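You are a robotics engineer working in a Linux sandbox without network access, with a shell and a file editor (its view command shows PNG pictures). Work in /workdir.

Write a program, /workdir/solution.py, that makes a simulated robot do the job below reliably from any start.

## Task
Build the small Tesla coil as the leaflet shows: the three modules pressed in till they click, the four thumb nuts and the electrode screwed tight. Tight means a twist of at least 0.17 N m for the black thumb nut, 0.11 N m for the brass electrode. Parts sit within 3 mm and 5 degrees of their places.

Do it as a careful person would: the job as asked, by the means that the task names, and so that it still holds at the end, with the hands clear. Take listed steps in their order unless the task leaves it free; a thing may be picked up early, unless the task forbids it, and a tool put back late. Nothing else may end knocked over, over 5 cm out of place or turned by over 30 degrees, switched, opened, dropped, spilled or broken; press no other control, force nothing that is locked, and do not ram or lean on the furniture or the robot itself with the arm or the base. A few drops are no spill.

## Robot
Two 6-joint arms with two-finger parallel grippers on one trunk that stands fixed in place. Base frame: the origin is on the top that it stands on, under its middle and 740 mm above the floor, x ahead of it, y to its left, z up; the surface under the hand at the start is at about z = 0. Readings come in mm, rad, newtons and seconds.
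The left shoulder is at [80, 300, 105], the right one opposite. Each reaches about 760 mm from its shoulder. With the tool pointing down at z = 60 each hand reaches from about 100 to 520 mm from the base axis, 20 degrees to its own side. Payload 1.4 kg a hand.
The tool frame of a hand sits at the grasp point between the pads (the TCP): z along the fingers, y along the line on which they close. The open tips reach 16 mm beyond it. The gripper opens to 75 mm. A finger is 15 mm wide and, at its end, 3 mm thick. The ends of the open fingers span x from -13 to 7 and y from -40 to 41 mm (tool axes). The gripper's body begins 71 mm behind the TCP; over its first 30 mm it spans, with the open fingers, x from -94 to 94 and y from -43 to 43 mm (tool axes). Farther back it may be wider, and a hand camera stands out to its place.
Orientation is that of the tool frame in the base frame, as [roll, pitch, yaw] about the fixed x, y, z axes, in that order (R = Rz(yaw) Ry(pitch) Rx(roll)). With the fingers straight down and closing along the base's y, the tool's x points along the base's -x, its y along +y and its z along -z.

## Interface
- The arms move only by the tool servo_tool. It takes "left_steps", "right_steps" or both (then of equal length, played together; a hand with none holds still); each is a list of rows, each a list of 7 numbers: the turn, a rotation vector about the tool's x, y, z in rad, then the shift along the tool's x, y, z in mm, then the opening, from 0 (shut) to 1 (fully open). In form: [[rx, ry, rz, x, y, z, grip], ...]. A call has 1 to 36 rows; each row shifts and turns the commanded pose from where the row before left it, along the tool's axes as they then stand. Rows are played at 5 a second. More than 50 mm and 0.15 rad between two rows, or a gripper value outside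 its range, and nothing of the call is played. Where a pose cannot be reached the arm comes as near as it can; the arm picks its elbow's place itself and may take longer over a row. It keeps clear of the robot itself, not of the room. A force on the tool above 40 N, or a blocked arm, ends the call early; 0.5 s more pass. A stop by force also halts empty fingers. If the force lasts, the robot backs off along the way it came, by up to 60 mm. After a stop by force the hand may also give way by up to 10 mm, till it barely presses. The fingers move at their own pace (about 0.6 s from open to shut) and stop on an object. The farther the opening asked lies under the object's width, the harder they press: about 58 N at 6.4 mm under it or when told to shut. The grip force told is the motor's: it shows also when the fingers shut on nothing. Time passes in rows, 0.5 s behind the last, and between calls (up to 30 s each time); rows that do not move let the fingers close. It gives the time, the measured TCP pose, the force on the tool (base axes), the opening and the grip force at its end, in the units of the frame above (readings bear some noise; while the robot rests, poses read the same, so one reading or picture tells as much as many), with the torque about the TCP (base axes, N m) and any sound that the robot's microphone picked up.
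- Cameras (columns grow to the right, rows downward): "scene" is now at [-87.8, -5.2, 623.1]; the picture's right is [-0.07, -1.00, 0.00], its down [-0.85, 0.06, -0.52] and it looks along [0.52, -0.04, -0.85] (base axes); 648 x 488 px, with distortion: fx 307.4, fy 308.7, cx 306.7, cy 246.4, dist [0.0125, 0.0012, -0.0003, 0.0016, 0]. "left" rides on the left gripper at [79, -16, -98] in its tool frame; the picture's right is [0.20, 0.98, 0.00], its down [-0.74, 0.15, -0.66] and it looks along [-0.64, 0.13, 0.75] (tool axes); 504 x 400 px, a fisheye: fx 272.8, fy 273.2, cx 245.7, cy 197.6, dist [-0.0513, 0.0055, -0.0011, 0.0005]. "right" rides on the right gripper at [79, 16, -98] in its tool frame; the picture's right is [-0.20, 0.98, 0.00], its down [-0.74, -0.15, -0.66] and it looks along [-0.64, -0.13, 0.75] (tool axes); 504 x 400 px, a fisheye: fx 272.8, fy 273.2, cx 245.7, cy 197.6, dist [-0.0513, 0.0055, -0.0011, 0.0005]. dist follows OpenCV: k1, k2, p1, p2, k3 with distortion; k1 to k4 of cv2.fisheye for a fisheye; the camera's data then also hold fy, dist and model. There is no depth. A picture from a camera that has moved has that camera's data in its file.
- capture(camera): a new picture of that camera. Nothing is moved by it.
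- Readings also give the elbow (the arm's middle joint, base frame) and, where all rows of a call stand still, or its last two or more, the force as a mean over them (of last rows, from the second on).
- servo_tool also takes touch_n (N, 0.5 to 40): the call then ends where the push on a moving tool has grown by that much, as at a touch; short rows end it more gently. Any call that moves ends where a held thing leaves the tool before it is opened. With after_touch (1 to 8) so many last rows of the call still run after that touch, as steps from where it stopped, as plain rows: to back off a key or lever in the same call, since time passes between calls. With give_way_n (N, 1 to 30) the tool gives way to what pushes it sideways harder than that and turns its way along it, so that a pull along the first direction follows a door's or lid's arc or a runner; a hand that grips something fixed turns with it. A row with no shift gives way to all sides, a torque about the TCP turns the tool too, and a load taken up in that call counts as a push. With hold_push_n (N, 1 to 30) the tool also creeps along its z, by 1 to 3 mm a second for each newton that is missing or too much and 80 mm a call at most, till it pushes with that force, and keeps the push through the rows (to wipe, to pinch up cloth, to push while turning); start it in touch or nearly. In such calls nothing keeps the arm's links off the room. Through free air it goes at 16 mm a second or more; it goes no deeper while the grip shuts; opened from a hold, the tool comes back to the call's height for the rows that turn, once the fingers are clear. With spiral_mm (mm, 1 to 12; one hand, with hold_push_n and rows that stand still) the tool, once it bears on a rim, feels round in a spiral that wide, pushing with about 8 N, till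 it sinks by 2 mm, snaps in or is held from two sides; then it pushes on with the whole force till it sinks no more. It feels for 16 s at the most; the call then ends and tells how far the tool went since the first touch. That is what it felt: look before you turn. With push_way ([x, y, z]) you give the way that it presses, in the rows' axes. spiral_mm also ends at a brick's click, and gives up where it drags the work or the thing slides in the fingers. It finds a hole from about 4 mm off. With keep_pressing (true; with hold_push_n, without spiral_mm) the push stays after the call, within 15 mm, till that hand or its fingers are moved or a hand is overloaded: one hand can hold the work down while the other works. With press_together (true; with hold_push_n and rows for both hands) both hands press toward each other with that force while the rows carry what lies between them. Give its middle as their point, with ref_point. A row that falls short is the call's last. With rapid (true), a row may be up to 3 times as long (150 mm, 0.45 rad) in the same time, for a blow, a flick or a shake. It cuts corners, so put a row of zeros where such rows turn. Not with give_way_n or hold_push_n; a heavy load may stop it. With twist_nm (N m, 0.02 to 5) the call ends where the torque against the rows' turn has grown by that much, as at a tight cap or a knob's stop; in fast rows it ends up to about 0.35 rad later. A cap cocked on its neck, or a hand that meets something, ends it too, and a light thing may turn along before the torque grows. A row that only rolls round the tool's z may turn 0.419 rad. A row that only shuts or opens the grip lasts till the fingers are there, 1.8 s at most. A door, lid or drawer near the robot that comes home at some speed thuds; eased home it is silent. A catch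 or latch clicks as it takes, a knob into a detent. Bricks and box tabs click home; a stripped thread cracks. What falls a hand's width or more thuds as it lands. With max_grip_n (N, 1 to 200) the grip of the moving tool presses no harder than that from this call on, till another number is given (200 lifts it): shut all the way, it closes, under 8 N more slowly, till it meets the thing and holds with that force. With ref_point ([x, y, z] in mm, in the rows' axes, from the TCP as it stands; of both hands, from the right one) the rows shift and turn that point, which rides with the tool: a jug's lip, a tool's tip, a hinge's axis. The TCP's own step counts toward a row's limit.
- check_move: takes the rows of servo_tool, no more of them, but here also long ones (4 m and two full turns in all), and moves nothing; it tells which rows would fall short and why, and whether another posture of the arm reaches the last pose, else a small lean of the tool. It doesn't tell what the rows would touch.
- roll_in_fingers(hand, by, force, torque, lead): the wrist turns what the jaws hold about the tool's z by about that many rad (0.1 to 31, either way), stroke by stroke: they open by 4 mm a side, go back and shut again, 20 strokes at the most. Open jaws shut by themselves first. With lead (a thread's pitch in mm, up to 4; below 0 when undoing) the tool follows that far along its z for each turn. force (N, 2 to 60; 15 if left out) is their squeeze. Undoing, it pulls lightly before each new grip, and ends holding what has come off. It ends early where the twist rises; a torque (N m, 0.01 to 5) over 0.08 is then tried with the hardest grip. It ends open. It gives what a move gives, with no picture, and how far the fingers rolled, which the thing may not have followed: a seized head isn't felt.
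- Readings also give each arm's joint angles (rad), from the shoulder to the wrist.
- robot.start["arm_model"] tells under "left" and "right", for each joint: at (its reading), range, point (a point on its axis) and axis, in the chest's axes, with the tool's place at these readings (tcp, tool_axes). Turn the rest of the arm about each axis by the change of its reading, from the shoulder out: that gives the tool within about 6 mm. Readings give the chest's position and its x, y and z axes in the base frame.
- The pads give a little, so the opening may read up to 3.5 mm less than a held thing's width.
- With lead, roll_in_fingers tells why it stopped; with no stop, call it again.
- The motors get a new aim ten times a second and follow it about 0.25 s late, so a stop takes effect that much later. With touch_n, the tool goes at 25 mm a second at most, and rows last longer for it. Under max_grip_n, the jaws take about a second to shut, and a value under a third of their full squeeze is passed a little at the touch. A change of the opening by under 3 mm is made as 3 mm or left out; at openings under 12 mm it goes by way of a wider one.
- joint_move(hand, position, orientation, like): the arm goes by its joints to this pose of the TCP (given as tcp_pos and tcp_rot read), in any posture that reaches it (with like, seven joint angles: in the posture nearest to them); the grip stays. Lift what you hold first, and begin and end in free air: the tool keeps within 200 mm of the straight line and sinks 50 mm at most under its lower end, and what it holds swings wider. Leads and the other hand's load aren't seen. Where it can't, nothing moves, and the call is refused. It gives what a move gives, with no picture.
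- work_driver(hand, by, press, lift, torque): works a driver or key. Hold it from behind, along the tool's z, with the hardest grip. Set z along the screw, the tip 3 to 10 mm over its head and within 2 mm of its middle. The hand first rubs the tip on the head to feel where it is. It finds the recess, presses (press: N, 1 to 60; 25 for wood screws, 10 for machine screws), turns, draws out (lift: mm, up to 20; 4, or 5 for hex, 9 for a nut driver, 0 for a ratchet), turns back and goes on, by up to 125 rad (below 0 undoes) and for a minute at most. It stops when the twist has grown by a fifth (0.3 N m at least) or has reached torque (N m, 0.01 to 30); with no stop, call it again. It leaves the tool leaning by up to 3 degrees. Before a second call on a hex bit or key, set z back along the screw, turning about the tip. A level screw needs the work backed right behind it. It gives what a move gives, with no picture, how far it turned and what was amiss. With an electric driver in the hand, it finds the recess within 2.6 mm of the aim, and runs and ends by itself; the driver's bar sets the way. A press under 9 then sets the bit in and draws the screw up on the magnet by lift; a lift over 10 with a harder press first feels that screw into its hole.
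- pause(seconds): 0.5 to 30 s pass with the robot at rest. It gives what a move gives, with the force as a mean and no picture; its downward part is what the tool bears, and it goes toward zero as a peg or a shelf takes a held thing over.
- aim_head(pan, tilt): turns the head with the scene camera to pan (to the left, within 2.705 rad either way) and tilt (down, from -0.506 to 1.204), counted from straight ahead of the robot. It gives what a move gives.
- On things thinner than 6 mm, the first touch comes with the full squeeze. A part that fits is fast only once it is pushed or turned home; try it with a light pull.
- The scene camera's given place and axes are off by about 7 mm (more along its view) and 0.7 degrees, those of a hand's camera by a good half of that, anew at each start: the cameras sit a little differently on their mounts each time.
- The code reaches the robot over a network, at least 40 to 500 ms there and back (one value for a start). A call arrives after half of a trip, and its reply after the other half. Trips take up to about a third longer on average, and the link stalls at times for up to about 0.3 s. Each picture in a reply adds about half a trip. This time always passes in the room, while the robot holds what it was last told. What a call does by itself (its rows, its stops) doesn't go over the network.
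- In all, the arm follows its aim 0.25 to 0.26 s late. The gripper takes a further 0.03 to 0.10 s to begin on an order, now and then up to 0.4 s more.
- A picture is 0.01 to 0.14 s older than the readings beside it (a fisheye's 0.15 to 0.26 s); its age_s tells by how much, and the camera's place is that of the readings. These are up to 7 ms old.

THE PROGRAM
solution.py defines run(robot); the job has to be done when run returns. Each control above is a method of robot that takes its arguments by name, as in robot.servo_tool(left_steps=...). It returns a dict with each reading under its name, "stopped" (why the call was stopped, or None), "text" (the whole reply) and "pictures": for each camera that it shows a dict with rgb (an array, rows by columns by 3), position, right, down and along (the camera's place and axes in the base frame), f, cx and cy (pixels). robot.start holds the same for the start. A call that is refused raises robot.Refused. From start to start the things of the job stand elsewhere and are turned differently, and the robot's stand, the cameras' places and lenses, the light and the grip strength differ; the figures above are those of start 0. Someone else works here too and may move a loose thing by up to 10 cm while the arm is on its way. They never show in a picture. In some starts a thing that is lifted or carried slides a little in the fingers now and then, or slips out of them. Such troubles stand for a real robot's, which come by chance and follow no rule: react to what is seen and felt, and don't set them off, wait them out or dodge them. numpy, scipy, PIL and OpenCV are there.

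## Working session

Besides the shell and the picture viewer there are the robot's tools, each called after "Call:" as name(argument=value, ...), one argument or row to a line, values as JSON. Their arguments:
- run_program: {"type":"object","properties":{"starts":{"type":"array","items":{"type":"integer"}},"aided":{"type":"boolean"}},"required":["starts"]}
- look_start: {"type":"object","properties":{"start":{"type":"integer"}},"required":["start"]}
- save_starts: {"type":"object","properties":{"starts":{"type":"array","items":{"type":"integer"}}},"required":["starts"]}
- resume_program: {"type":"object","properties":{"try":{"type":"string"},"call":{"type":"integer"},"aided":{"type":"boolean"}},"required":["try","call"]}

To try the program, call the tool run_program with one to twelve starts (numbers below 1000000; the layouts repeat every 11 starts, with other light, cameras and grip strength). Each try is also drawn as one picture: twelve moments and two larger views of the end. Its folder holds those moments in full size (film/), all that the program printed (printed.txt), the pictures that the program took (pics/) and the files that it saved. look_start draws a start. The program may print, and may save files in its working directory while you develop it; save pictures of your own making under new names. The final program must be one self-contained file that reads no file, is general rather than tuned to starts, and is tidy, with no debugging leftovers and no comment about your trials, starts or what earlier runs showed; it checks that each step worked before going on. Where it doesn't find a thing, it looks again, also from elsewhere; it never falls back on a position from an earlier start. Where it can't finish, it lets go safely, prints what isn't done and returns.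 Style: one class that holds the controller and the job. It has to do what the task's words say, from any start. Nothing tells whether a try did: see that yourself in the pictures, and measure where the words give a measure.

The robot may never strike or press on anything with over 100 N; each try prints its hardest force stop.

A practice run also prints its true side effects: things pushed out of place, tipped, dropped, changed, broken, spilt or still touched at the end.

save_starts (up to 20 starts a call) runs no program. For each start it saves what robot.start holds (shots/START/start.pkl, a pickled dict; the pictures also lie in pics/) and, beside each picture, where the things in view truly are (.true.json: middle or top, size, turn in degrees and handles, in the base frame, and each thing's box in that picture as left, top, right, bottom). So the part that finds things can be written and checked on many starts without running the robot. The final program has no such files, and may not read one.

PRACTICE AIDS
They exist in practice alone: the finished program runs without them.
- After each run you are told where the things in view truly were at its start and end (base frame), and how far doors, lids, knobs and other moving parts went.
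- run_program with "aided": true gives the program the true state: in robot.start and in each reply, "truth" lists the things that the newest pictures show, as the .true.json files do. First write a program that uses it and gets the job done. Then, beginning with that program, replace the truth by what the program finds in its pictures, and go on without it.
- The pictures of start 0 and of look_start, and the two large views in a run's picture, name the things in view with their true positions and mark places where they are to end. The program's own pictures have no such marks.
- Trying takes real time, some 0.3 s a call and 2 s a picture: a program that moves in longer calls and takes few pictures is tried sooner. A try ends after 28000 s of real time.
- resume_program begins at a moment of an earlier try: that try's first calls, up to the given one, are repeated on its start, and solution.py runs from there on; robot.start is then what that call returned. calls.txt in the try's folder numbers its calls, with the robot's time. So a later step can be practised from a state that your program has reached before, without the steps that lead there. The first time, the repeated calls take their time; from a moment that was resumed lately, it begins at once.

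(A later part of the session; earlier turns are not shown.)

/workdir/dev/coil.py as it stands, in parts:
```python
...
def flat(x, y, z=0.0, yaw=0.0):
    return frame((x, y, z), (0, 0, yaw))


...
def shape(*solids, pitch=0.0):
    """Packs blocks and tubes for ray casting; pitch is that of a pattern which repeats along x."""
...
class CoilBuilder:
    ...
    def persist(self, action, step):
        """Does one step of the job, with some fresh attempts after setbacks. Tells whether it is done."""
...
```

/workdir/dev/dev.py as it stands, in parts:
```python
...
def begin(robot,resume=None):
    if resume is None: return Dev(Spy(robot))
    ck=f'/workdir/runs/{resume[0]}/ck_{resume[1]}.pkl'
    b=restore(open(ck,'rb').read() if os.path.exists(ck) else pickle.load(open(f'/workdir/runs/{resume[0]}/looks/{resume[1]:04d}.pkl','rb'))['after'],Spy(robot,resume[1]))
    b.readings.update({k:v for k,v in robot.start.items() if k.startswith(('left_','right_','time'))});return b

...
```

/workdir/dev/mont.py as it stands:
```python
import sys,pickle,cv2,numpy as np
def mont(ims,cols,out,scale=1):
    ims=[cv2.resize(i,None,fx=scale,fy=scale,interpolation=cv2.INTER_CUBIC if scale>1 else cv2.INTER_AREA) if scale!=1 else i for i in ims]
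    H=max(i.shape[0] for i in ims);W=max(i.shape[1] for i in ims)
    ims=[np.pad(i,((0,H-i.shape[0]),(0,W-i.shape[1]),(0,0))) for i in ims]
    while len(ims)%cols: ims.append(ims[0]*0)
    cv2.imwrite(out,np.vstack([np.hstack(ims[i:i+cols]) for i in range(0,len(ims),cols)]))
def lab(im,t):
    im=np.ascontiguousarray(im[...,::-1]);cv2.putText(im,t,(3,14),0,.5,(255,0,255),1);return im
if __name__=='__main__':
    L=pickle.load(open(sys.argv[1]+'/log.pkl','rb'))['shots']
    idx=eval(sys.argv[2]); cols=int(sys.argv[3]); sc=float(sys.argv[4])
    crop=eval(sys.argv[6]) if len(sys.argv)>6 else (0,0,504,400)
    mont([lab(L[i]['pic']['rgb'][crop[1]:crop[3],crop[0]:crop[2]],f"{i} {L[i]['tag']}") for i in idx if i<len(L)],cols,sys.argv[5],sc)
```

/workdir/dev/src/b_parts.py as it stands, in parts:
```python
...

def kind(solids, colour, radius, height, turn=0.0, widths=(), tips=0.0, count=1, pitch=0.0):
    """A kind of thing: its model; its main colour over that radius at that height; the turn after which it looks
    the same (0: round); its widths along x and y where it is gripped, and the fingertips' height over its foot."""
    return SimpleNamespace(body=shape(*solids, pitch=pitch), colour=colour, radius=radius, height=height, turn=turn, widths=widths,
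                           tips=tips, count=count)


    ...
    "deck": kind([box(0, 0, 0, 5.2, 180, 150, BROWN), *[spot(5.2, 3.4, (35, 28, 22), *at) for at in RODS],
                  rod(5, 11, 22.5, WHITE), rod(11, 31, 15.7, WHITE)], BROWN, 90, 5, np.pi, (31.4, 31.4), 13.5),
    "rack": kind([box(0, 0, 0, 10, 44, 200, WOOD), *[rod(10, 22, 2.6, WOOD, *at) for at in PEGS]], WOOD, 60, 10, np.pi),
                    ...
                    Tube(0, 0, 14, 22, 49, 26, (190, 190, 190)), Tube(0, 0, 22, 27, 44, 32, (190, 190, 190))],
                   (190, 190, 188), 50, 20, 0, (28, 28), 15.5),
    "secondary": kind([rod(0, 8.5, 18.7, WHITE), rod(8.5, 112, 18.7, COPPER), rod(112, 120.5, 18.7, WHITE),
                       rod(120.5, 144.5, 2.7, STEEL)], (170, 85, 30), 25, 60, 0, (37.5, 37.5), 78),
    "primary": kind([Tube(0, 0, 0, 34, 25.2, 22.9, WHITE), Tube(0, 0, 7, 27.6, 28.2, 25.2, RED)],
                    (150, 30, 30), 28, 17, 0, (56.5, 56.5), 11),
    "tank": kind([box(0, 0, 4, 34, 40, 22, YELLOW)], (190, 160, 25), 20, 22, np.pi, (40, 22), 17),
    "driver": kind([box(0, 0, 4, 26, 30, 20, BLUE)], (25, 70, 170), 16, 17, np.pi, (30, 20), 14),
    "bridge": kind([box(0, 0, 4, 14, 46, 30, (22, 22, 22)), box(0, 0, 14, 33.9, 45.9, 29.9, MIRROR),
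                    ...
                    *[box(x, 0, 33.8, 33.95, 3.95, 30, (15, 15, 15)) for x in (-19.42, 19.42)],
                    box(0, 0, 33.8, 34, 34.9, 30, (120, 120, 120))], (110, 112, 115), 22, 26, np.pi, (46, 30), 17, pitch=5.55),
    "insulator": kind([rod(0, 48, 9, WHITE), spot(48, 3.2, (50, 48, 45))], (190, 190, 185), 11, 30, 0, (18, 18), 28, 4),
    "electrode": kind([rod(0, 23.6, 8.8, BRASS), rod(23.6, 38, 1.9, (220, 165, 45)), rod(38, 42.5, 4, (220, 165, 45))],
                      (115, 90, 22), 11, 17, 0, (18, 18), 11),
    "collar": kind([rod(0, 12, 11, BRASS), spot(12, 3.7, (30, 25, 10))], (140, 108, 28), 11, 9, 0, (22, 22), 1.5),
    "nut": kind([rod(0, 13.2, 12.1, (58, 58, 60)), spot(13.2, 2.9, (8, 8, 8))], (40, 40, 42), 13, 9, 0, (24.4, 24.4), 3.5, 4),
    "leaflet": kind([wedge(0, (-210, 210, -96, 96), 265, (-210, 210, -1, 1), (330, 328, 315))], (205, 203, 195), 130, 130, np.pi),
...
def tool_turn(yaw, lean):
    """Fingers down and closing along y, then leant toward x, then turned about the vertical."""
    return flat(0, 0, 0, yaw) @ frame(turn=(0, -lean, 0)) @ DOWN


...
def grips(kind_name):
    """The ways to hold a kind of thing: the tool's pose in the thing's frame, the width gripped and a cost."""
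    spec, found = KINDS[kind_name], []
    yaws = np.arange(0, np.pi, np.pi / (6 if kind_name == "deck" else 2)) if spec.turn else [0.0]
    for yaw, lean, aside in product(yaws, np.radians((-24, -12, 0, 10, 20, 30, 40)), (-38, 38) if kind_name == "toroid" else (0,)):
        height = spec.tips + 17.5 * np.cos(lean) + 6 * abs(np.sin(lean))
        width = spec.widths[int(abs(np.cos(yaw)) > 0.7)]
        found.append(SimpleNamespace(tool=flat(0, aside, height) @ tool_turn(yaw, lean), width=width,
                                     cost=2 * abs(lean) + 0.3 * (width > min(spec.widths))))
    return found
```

```bash
cd /workdir; cat dev/dev.py dev/lg.sh dev/multi.py dev/show.py dev/build.py; sh dev/lg.sh 019_start1 | tail -40
```

```text
"""Development wrapper: logging, overlays, checkpoints."""
import sys,os,pickle,time,copy,traceback
sys.path.insert(0,'/workdir/dev')
import coil
from coil import *
from tdet import overlay,NM
np.set_printoptions(precision=1,suppress=True,linewidth=200)
def f(v,d=1): return '['+' '.join(f'{x:.{d}f}' for x in v)+']'
def g6(s): return f(s[:3])+f(np.degrees(s[3:]))
class Spy:
    def __init__(s,robot,n=0): s.r=robot;s.n=n;s.start=robot.start;s.Refused=robot.Refused;s.pic=None;s.truth=None
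    def __getattr__(s,k):
        fn=getattr(s.r,k)
        def call(**a):
            s.n+=1;r=fn(**a)
            if k=='capture': s.pic=r['pictures'][a['camera']];s.truth=r.get('truth')
            return r
        return call
class Dev(CoilBuilder):
    verbose=True;nlook=0
    def log(s,*a):
        with open('log.txt','a') as o: print(f'#{s.robot.n} t{s.readings["time_s"]:.0f}',*a,file=o)
    def say(s,*a): s.log(*a);print(*a)
    def command(s,control,**a):
        hs=[h for h in HANDS if h+'_steps' in a or a.get('hand')==h];before={h:s.reading(h) for h in hs}
        r=super().command(control,**a)
        for h in hs:
            want=before[h]
            for row in a.get(h+'_steps',[]): want=want@frame(row[3:6],row[:3])
            opts={k:v for k,v in a.items() if 'steps' not in k and k not in('push_way','hand')}
            extra={k[-22:]:(v[:110] if isinstance(v,str) else v) for k,v in r.items() if not k.startswith('stopped in') and not k.startswith(('left_','right_')) and 'joints allow' not in k and k not in('text','pictures','truth','time_s','chest position','chest axes','head pan, tilt') and v is not None}
            s.log(control[:5],h[0],len(a.get(h+'_steps',[])),opts or '','d',g6(gap(s.reading(h),before[h])),'miss',f(gap(s.reading(h),want)[:3]),'F',f(r[h+'_force'],0),'M',f(r[h+'_moment'],2),'w',r[h+'_width'],'g',r[h+'_grasp_force'],extra or '')
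        return r
    def capture(s,camera):
        v=super().capture(camera);s.cur=(v,camera);s.sights=[];s.before=s.state()
        return v
    def state(s):
        d={k:v for k,v in s.__dict__.items() if k not in('robot','cur','before','view','sights','last_fit')}
        d['readings']={k:v for k,v in d['readings'].items() if k not in('pictures','text','truth')}
        d['arms']={h:SimpleNamespace(**{k:v for k,v in a.__dict__.items() if k not in('slope','key','pose')}) for h,a in d['arms'].items()}
        return pickle.dumps(d)
    def sight(s,view,camera,name,*a,**k):
        r=super().sight(view,camera,name,*a,**k);t=s.last_fit
        if r is not None: s.sights.append(f"{name[:3]}{name[-1] if name[-1].isdigit() else ''}{'' if r else '!NO'} m{t.match:.2f} n{t.count:.0f} s{t.strain:.1f} {f(t.step[:3])}{f(np.degrees(t.step[3:])) if len(s.sights)<3 else ''}")
        return r
    def keep(s,names=()):
        v,cam=s.cur;os.makedirs('looks',exist_ok=True)
        pickle.dump(dict(state=s.before,pic=s.robot.pic,cam=cam,names=names,after=s.state(),truth=s.robot.truth),open(f'looks/{s.robot.n:04d}.pkl','wb'))
        s.log('LOOK',cam,' | '.join(s.sights))
    def look(s,camera,*names,**k):
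        r=super().look(camera,*names,**k);s.keep(names);return r
    def search_missing(s,view,camera):
        r=super().search_missing(view,camera);s.keep();s.log('missing',s.missing());return r
    def plan(s,*a,**k):
        t=time.time();p=super().plan(*a,**k)
        s.log('PLAN',a[0],p and (p.hand,f'{p.cost:.1f}','lean',round(np.degrees(np.arccos(-p.grip.tool[2,2]))),'w',p.grip.width,f(np.degrees(s.angles(p.hand,p.take@p.grip.tool)),0),f(np.degrees(s.angles(p.hand,p.put@p.grip.tool)),0)),f'{time.time()-t:.1f}s');return p
    def report(s,text): s.say(text)
    def lower(s,hand,seat):
        n=s.arms[hand].held;o=f(s.offset(n,seat));r=super().lower(hand,seat);s.log('LOWER',n,o,'->',f(s.offset(n,seat)),'tilt',f(np.degrees(turn_of(inverse(s.seat_pose(seat))@spun_like(n,s.pose(n),s.seat_pose(seat))))),r);return r
    def plan_strokes(s,*a):
        p=super().plan_strokes(*a);s.log('STROKES',a[0],p.hand,'lean',round(np.degrees(np.arccos(-p.grip.tool[2,2]))),f(np.degrees(p.spins[[0,-1]]),0));return p
    def persist(s,action,step):
        r=super().persist(action,step);n=s.filled.get(step);tr=''
        if n and s.robot.truth: tr=sorted(truth(s,kind_of(n)),key=lambda t:np.linalg.norm(t[0][:2]-s.pose(n)[:2,3]))[:1]
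        s.checkpoint(f"{action.__name__} {step} {n} {r} {f(s.offset(n,SEATS[step])) if n else ''} {tr}");return r
    def checkpoint(s,tag):
        open(f'ck_{s.robot.n}.pkl','wb').write(s.state());s.log('=====',tag)
def restore(data,robot=None):
    b=Dev.__new__(Dev);b.__dict__.update(pickle.loads(data));b.robot=robot;b.sights=[]
    b.__dict__.setdefault('filled',{});b.__dict__.setdefault('barred',[])
    for h,side in zip(HANDS,(1,-1)): b.arms[h].bulk=wrist_and_camera(side);b.arms[h].fingers=fingers(round(b.readings[h+'_width'],1))
    return b
def begin(robot,resume=None):
    if resume is None: return Dev(Spy(robot))
    ck=f'/workdir/runs/{resume[0]}/ck_{resume[1]}.pkl'
    b=restore(open(ck,'rb').read() if os.path.exists(ck) else pickle.load(open(f'/workdir/runs/{resume[0]}/looks/{resume[1]:04d}.pkl','rb'))['after'],Spy(robot,resume[1]))
    b.readings.update({k:v for k,v in robot.start.items() if k.startswith(('left_','right_','time'))});return b

def truth(b,kind):
    return [(t['centre'],t.get('yaw'),{k:v for k,v in t.items() if k not in('name','centre','yaw','size','box')}) for t in b.robot.truth or [] if NM.get(t['name'])==kind]
def tail(n=30,w=260):
    print(''.join(l[:w].rstrip()+'\n' for l in open('log.txt').readlines()[-n:]))
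#!/bin/bash
# lg.sh RUN [pattern]: digest of a log
grep -E "${2:-PLAN|STROKES|LOWER|=====|Setback|Error}" /workdir/runs/$1*/log.txt -h | cut -c1-${3:-330}
"""multi.py cols scale crop RUN:call[:r|:a] ... (r = redo with the present code, a = no overlay)"""
from relook import *
ims=[];sc=float(sys.argv[2]);crop=eval(sys.argv[3])
for a in sys.argv[4:]:
    run,n,*m=a.split(':');n=int(n)
    if m==['r']: b,D=relook(run,n);print(a,' | '.join(b.sights)[:250])
    else: D=pickle.load(open(f"{glob.glob('runs/'+run+'*')[0]}/looks/{n:04d}.pkl",'rb'));b=restore(D['after'])
    im=overlay(b,make_view(D['pic']),D['cam'],sc,['none'] if m==['a'] else None)
    if crop: im=np.ascontiguousarray(im[int(crop[1]*sc):int(crop[3]*sc),int(crop[0]*sc):int(crop[2]*sc)])
    cv2.putText(im,a,(3,16),0,.6,(0,255,255),2);ims.append(im)
mont(ims,int(sys.argv[1]),'v/a.png')
"""show.py RUN "[calls]" cols scale [crop] [raw]: overlays of looks"""
from dev import *
from mont import mont
import glob
run=glob.glob('runs/'+sys.argv[1]+'*')[0];ims=[];sc=float(sys.argv[4])
crop=eval(sys.argv[5]) if len(sys.argv)>5 else None
for n in eval(sys.argv[2]):
    D=pickle.load(open(f'{run}/looks/{n:04d}.pkl','rb'));b=restore(D['after']);v=make_view(D['pic'])
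    im=overlay(b,v,D['cam'],sc,['none'] if len(sys.argv)>6 else None)
    if crop: im=np.ascontiguousarray(im[int(crop[1]*sc):int(crop[3]*sc),int(crop[0]*sc):int(crop[2]*sc)])
    cv2.putText(im,f'{n}',(3,16),0,.6,(0,255,255),2);ims.append(im)
mont(ims,int(sys.argv[3]),'v/a.png')
import glob
open('/workdir/dev/coil.py','w').write(''.join(open(f).read() for f in sorted(glob.glob('/workdir/dev/src/*.py'))))
#149 t329 PLAN primary ('right', '0.6', 'lean', 0, 'w', 56.5, '[-49 31 74 74 -3 -4]', '[31 -1 99 81 -3 1]') 0.6s
#166 t357 LOWER primary [0.7 0.3 27.7] -> [-0.7 -0.1 0.3] tilt [-0.1 0.2 0.0] True
#169 t360 ===== fill 12 primary True [0.1 0.0 0.2] [([253.0, -180.0, 84.0], 13.0, {'tilt': 0, 'foot_top_z': [67.0, 101.0]})]
#169 t360 PLAN secondary ('right', '1.2', 'lean', 20, 'w', 37.5, '[13 11 85 62 -3 -2]', '[32 -19 96 81 -2 2]') 0.4s
#186 t385 LOWER secondary [-0.2 -0.3 22.2] -> [-1.5 1.0 -1.2] tilt [0.1 0.1 0.0] True
#189 t388 ===== fill 13 secondary True [-0.1 -0.0 -0.6] [([253.0, -180.0, 145.0], -96.0, {'tilt': 0, 'foot_top_z': [73.0, 217.0]})]
#189 t388 PLAN collar ('right', '2.7', 'lean', 30, 'w', 22, '[-63 -25 135 44 17 39]', '[32 -25 92 81 -1 2]') 0.4s
#196 t400 Setback: the fingers missed the collar.
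#209 t422 Setback: the collar is not to be seen.
#219 t436 Setback: the collar is not to be seen.
#229 t449 Setback: the collar is not to be seen.
#239 t462 Setback: the collar is not to be seen.
#239 t462 ===== fill 14 None False  
```

```bash
cd /workdir; grep -E "^#(18[6-9]|19[0-9]|20[0-9]) " runs/019_start1/log.txt | cut -c1-330; ls runs/019_start1/looks; cat dev/relook.py dev/tdet.py
```

```text
#186 t385 servo r 7 {'hold_push_n': 4} d [-0.3 0.5 -7.6][0.1 -0.2 0.1] miss [-0.3 0.5 -7.6] F [0 0 6] M [-0.08 0.06 0.02] w 36.0 g 52.0 
#186 t385 LOWER secondary [-0.2 -0.3 22.2] -> [-1.5 1.0 -1.2] tilt [0.1 0.1 0.0] True
#187 t386 servo r 1  d [-0.2 -0.1 -1.2][-0.1 0.2 -0.0] miss [-0.2 -0.1 -1.2] F [0 0 1] M [-0.04 0.02 0.01] w 52.1 g 0.0 
#188 t388 servo r 5  d [0.4 -0.7 87.4][0.2 -0.3 0.1] miss [0.3 0.6 -0.3] F [-1 -1 -3] M [0.04 -0.04 0.03] w 52.1 g 0.0 
#189 t388 LOOK right rig m0.81 n137 s0.4 [0.0 -0.0 0.0][-0.0 0.0 -0.0] | sec m0.55 n157 s1.5 [-0.2 0.7 -0.5][-0.3 -0.0 -0.0] | dec m0.68 n106 s0.8 [-0.0 0.2 0.2][0.0 0.0 0.1] | bas m0.77 n44 s0.4 [-0.1 -0.1 -0.0] | pri m0.59 n92 s0.2 [-0.0 -0.0 0.1] | rac m0.69 n91 s0.6 [-0.4 0.1 -0.1] | tor m0.54 n134 s0.5 [0.2 0.2 0.0]
#189 t388 ===== fill 13 secondary True [-0.1 -0.0 -0.6] [([253.0, -180.0, 145.0], -96.0, {'tilt': 0, 'foot_top_z': [73.0, 217.0]})]
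#189 t388 PLAN collar ('right', '2.7', 'lean', 30, 'w', 22, '[-63 -25 135 44 17 39]', '[32 -25 92 81 -1 2]') 0.4s
#190 t395 servo r 26  d [-117.1 -328.0 -202.0][-6.7 -9.1 -135.3] miss [-0.6 2.0 0.9] F [2 -1 2] M [0.04 0.04 -0.02] w 44.0 g 0.0 
#191 t395 LOOK right rig m0.87 n155 s0.3 [-0.0 -0.0 0.0][0.0 0.0 -0.0] | col m0.63 n143 s1.1 [-2.8 -2.1 -0.1][-0.1 0.0 -0.0]
#192 t396 servo r 2 {'touch_n': 15} d [-4.2 -5.3 -14.0][-0.2 0.2 -0.5] miss [-1.6 -1.2 1.0] F [0 0 1] M [-0.02 0.03 -0.01] w 44.0 g 0.0 
#193 t396 LOOK right rig m0.87 n155 s0.2 [-0.0 0.0 0.0][0.0 0.0 -0.0] | col m0.62 n144 s0.7 [-0.8 -0.2 -0.1][-0.0 0.0 -0.0]
#194 t398 servo r 2 {'touch_n': 15} d [1.3 1.4 -19.0][0.2 0.0 0.2] miss [0.2 0.3 0.7] F [-1 4 10] M [0.20 0.19 -0.06] w 44.0 g 0.0 
#195 t398 LOOK right rig m0.83 n153 s0.1 [-0.0 0.0 -0.0][0.0 0.0 -0.0] | col m0.64 n144 s0.6 [0.4 0.2 0.2][-0.1 0.0 -0.0]
#196 t400 servo r 1 {'max_grip_n': 200} d [-0.9 -2.2 0.0][-0.8 0.3 -0.3] miss [-0.9 -2.2 0.0] F [1 1 6] M [0.08 0.07 -0.05] w 0.0 g 38.5 
#196 t400 Setback: the fingers missed the collar.
#197 t401 servo r 1  d [4.0 -2.1 0.6][-0.4 -0.9 0.4] miss [4.0 -2.1 0.6] F [1 2 4] M [-0.01 0.07 -0.07] w 13.9 g 0.0 
#198 t402 servo r 2  d [-2.4 2.6 22.5][0.6 0.4 -0.2] miss [-2.1 2.6 -2.6] F [2 -1 1] M [-0.06 0.01 0.00] w 13.9 g 0.0 
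#199 t409 servo r 33  d [153.9 204.6 389.0][-46.5 -33.7 98.2] miss [0.3 -1.4 2.3] F [0 2 -4] M [0.00 -0.06 -0.04] w 13.9 g 0.0 
#200 t409 LOOK scene 
#200 t409 missing ['collar']
#201 t412 servo l 7  d [-51.5 -139.3 0.7][0.2 -0.4 -40.3] miss [-2.0 -0.3 -1.0] F [1 -0 3] M [0.06 0.07 -0.06] w 75.0 g 0.0 
#202 t414 servo r 7  d [-60.3 140.2 -17.1][-1.3 3.0 37.5] miss [-1.5 -0.8 -2.1] F [-1 2 1] M [0.02 0.03 -0.05] w 13.9 g 0.1 
#203 t414 LOOK scene 
#203 t414 missing ['collar']
#204 t417 servo l 9  d [20.7 185.1 -0.7][-0.7 0.2 52.6] miss [-1.0 0.4 -1.7] F [-1 0 -1] M [-0.08 0.04 0.06] w 75.0 g 0.0 
#205 t419 servo r 9  d [21.6 -183.4 0.9][-0.2 0.1 -51.6] miss [-0.1 1.0 -1.3] F [-0 0 -1] M [0.06 0.06 -0.06] w 13.9 g 0.1 
#206 t419 LOOK scene 
#206 t419 missing ['collar']
#207 t421 servo l 3  d [31.1 -46.9 1.5][0.9 0.3 -13.3] miss [0.2 -1.7 -0.3] F [0 1 0] M [0.04 0.12 -0.06] w 75.0 g 0.0 
#208 t422 servo r 2  d [29.8 44.9 1.0][0.2 -0.3 11.7] miss [-0.2 0.5 0.2] F [-1 -2 -0] M [0.01 0.04 0.04] w 13.9 g 0.0 
#209 t422 LOOK scene 
#209 t422 missing ['collar']
#209 t422 Setback: the collar is not to be seen.
0151.pkl
0153.pkl
0155.pkl
0159.pkl
0161.pkl
0163.pkl
0169.pkl
0171.pkl
0173.pkl
0175.pkl
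0180.pkl
0182.pkl
0184.pkl
0189.pkl
0191.pkl
0193.pkl
0195.pkl
0200.pkl
0203.pkl
0206.pkl
0209.pkl
0210.pkl
0213.pkl
0216.pkl
0219.pkl
0220.pkl
0223.pkl
0226.pkl
0229.pkl
0230.pkl
0233.pkl
0236.pkl
0239.pkl
"""relook.py RUN "[calls]" cols scale crop: redo looks offline with the present code"""
from dev import *
from mont import mont
import glob
def relook(run,n):
    D=pickle.load(open(f"{glob.glob('runs/'+run+'*')[0]}/looks/{n:04d}.pkl",'rb'));b=restore(D['state'],Spy(SimpleNamespace(start=None,Refused=None,capture=lambda camera:{'pictures':{camera:D['pic']}})))
    Dev.keep=lambda s,names=():None;b.look(D['cam'],*D['names']);return b,D
if __name__=='__main__':
    ims=[];sc=float(sys.argv[4]);crop=eval(sys.argv[5]) if len(sys.argv)>5 else None
    for n in eval(sys.argv[2]):
        b,D=relook(sys.argv[1],n);print(n,' | '.join(b.sights)[:330]);im=overlay(b,b.cur[0],D['cam'],sc)
        if crop: im=np.ascontiguousarray(im[int(crop[1]*sc):int(crop[3]*sc),int(crop[0]*sc):int(crop[2]*sc)])
        cv2.putText(im,f'{n}',(3,16),0,.6,(0,255,255),2);ims.append(im)
    mont(ims,int(sys.argv[3]),'v/a.png')
import sys; sys.path.insert(0,'/workdir/dev')
from coil import *
import pickle,time,json
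from mont import mont
NM={'coil base':'base','white insulator':'insulator','brown deck plate':'deck','red primary coil':'primary','slim secondary coil':'secondary','brass collar':'collar','small toroid':'toroid','finned bridge module':'bridge','yellow tank capacitor':'tank','blue driver module':'driver','black thumb nut':'nut','brass electrode':'electrode','insulator rack':'rack','coil leaflet':'leaflet'}
def overlay(b,view,cam,s=2,names=None):
    im=cv2.resize(np.clip(view.rgb,0,255).astype(np.uint8)[...,::-1],None,fx=s,fy=s,interpolation=cv2.INTER_CUBIC)
    sc,nn=b.scene(cam);eye=b.pose(cam+' camera')
    for i,n in enumerate(nn):
        if names and n not in names: continue
        e=visible_edges(view,eye,sc,i,1.3)
        if len(e.points):
            for p in edge_pixels(view,e,inverse(eye)@sc[i][1])[0]: cv2.circle(im,tuple(np.int32(((p+.5)*s-.5)*16)),10,(255,0,255),-1,cv2.LINE_AA,4)
    return im
if __name__=='__main__':
  ims=[]
  class B(CoilBuilder):
    def search(b,*a): super().search(*a);b.all.update(b.scores)
  for s in eval(sys.argv[1]):
    D=pickle.load(open(f'runs/004_start{s}/log.pkl','rb'));L=D['shots']
    b=B(SimpleNamespace(start=D['start']));q=L[int(sys.argv[2])];b.readings.update(q['r']);b.all={}
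    T={(NM[t['name']],*t['centre'][:2]):t['yaw'] for x in L for t in x['r']['truth']}
    v=make_view(q['pic']);o=[];t0=time.time();b.search_missing(v,'scene')
    for n in NAMES[1:]:
        k=kind_of(n)
        if k=='insulator' and n[-1]!='1': continue
        if n in b.things:
            p=b.pose(n);c=[(np.hypot(x-p[0,3],y-p[1,3]),np.degrees(wrap(np.radians(yw)-yaw_of(p)))) for (kk,x,y),yw in T.items() if kk==k]
            d=min(c) if c else (-1,0)
            o.append(f'{k[:3]} {100*b.all.get(n,0):.0f}'+(f'/{d[0]:.0f}' if d[0]>16 else '')+(f'/{d[1]:.0f}d' if KINDS[k].turn and abs(d[1])>3 else ''))
        else: o.append(f'{k[:3]} NO')
    print(s,round(time.time()-t0),' '.join(o))
    ims.append(overlay(b,v,'scene')[160:720,100:1100])
  mont(ims[:4],2,'v/a.png')
```

View /workdir/start0/pics/000_scene.png

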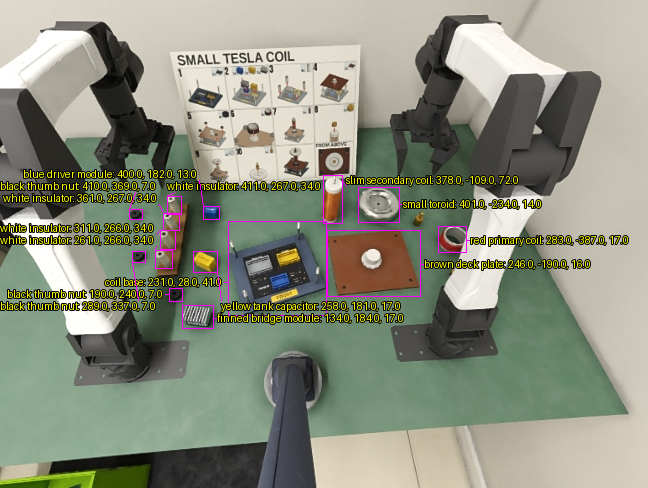

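```bash
cd /workdir; python3 dev/multi.py 2 1.3 None 019:193 019:195 019:200:a 019:203:a; ls runs/019_start1 runs/019_start1/film | head -40
```

```text
runs/019_start1:
calls.txt
ck_169.pkl
ck_189.pkl
ck_239.pkl
film
film.png
log.txt
looks
pics
printed.txt
solution.py

runs/019_start1/film:
00_329s.png
01_369s.png
02_409s.png
03_414s.png
04_422s.png
05_427s.png
06_436s.png
07_441s.png
08_449s.png
09_450s.png
10_460s.png
11_463s.png
```

View /workdir/v/a.png

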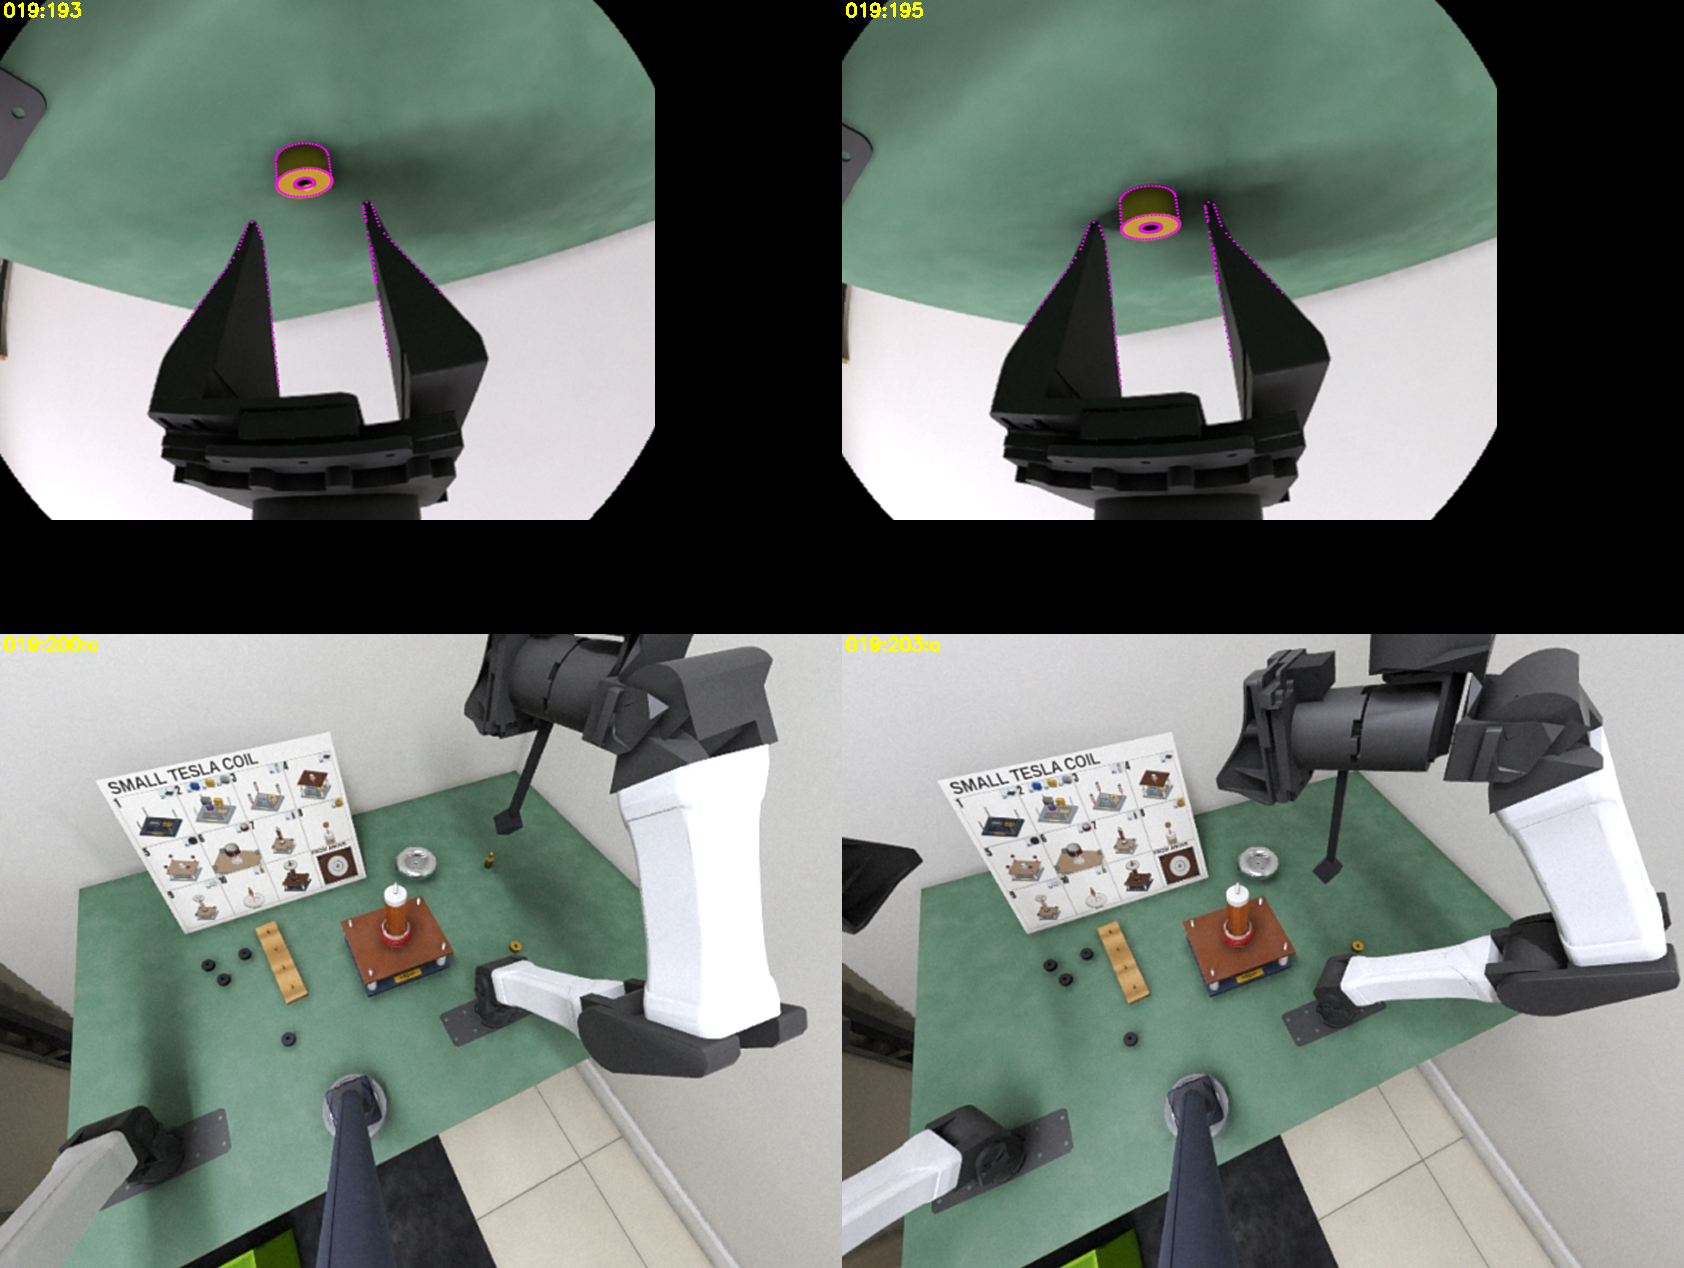

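```bash
cd /workdir; python3 - <<'E'
import re
p='dev/src/b_parts.py';s=open(p).read()
s=s.replace('''def kind(solids, colour, radius, height, turn=0.0, widths=(), tips=0.0, count=1, pitch=0.0):
    """A kind of thing: its model; its main colour over that radius at that height; the turn after which it looks
    the same (0: round); its widths along x and y where it is gripped, and the fingertips' height over its foot."""
    return SimpleNamespace(body=shape(*solids, pitch=pitch), colour=colour, radius=radius, height=height, turn=turn, widths=widths,
                           tips=tips, count=count)''','''def kind(solids, colour, radius, height, turn=0.0, widths=(), band=(0, 0), count=1, pitch=0.0):
    """A kind of thing: its model; its main colour over that radius at that height; the turn after which it looks
    the same (0: round); its widths along x and y where it is gripped, and the heights between which that is."""
    return SimpleNamespace(body=shape(*solids, pitch=pitch), colour=colour, radius=radius, height=height, turn=turn,
                           widths=widths, tips=band[0], top=band[1], count=count)''')
for a,b in [("(31.4, 31.4), 13.5)","(31.4, 31.4), (13.5, 31))"),("(28, 28), 15.5)","(28, 28), (15.5, 17))"),("(37.5, 37.5), 78)","(37.5, 37.5), (78, 112))"),
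 ("(56.5, 56.5), 11)","(56.5, 56.5), (11, 27.6))"),("(40, 22), 17)","(40, 22), (17, 34))"),("(30, 20), 14)","(30, 20), (14, 26))"),("(46, 30), 17, pitch","(46, 30), (17, 34), pitch"),
 ("(18, 18), 28, 4)","(18, 18), (28, 48), 4)"),("(18, 18), 11)","(18, 18), (11, 23.6))"),("(22, 22), 1.5)","(22, 22), (1.5, 12))"),("(24.4, 24.4), 3.5, 4)","(24.4, 24.4), (3.5, 13.2), 4)")]:
    assert a in s,a; s=s.replace(a,b)
s=s.replace('''        height = spec.tips + 17.5 * np.cos(lean) + 6 * abs(np.sin(lean))
        width = spec.widths[int(abs(np.cos(yaw)) > 0.7)]
        found.append(SimpleNamespace(tool=flat(0, aside, height) @ tool_turn(yaw, lean), width=width,
                                     cost=2 * abs(lean) + 0.3 * (width > min(spec.widths))))''','''        height = spec.tips + 17.5 * np.cos(lean) + 6 * abs(np.sin(lean))
        touch = (16 + np.clip((height - spec.top) / np.cos(lean), -16, 12)) / 2  # the middle of the pads' touch, along z
        tool = flat(0, aside, height, yaw) @ flat(-touch * np.sin(lean), 0) @ tool_turn(0, lean)
        width = spec.widths[int(abs(np.cos(yaw)) > 0.7)]
        found.append(SimpleNamespace(tool=tool, width=width, cost=2 * abs(lean) + 0.3 * (width > min(spec.widths))))''')
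open(p,'w').write(s)
E
python3 dev/build.py; cat > solution.py <<'E'
import sys; sys.path.insert(0,'/workdir/dev')
from dev import *
def run(robot):
    b=begin(robot,('019_start1',189))
    for step in range(14,17):
        if not b.persist(b.fill,step): break
E
python3 -c "
import sys;sys.path.insert(0,'dev')
from coil import *
for g in grips('collar'): print(np.round(g.tool[:3,3],1),np.round(g.tool[:3,2],2))"
```

```text
[ 5.   0.  19.9] [-0.41  0.   -0.91]
[ 2.5  0.  19.9] [-0.21  0.   -0.98]
[ 0.  0. 19.] [ 0.  0. -1.]
[-2.1  0.  19.8] [ 0.17  0.   -0.98]
[-4.2  0.  20. ] [ 0.34  0.   -0.94]
[-6.2  0.  19.7] [ 0.5   0.   -0.87]
[-8.   0.  18.8] [ 0.64  0.   -0.77]
```

Call:
resume_program(
  try="019_start1",
  call=189,
  aided=true,
)

```text
start 1: the program ran to its end; ended at 511 s after 66 calls; force stops 0; side effects: none; picture: runs/020_start1/film.png
truly, at the start (base frame, mm): coil base middle [253.0, -181.0, 41.0], turned -91.0 degrees; white insulator middle [257.0, 40.0, 34.0], turned -85.0 degrees; white insulator middle [307.0, 44.0, 34.0], turned -85.0 degrees; white insulator middle [357.0, 49.0, 34.0], turned -85.0 degrees; white insulator middle [407.0, 54.0, 34.0], turned -85.0 degrees; brown deck plate middle [260.0, -390.0, 16.0], turned -90.0 degrees; red primary coil middle [304.0, -563.0, 17.0], turned -62.0 degrees; slim secondary coil middle [420.0, -213.0, 72.0], turned -111.0 degrees; brass collar middle [139.0, -490.0, 6.0], turned -106.0 degrees; small toroid middle [465.0, -326.0, 14.0], turned -53.0 degrees; finned bridge module middle [101.0, -78.0, 17.0], turned -71.0 degrees; yellow tank capacitor middle [260.0, -41.0, 17.0], turned -108.0 degrees; blue driver module middle [312.0, -24.0, 13.0], turned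 -78.0 degrees; black thumb nut middle [376.0, 184.0, 7.0], turned 172.0 degrees; black thumb nut middle [374.0, 111.0, 7.0], turned -162.0 degrees; black thumb nut middle [331.0, 161.0, 7.0], turned -175.0 degrees
truly, at the end (base frame, mm): coil base middle [253.0, -181.0, 41.0], turned -91.0 degrees; white insulator middle [311.0, -256.0, 38.0], turned -141.0 degrees; white insulator middle [192.0, -254.0, 38.0], turned -120.0 degrees; white insulator middle [196.0, -105.0, 38.0], turned -73.0 degrees; brown deck plate middle [253.0, -180.0, 78.0], turned -91.0 degrees; red primary coil middle [253.0, -180.0, 84.0], turned 13.0 degrees; slim secondary coil middle [253.0, -180.0, 145.0], turned -95.0 degrees; small toroid middle [252.0, -180.0, 206.0], turned -7.0 degrees; black thumb nut middle [376.0, 184.0, 7.0], turned 172.0 degrees; black thumb nut middle [374.0, 111.0, 7.0], turned -162.0 degrees; black thumb nut middle [331.0, 161.0, 7.0], turned -175.0 degrees; black thumb nut middle [160.0, 73.0, 7.0], turned -147.0 degrees; brass electrode middle [396.0, -493.0, 22.0], turned 155.0 degrees; coil leaflet middle [575.0, 10.0, 133.0], turned -90.0 degrees; insulator rack middle [332.0, 47.0, 11.0], turned -85.0 degrees
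Setback: the toroid slipped out of the fingers.
Setback: the toroid slipped out of the fingers.
Setback: the toroid is not where it was.
Setback: the toroid is not where it was.
Setback: the toroid is not where it was.
```

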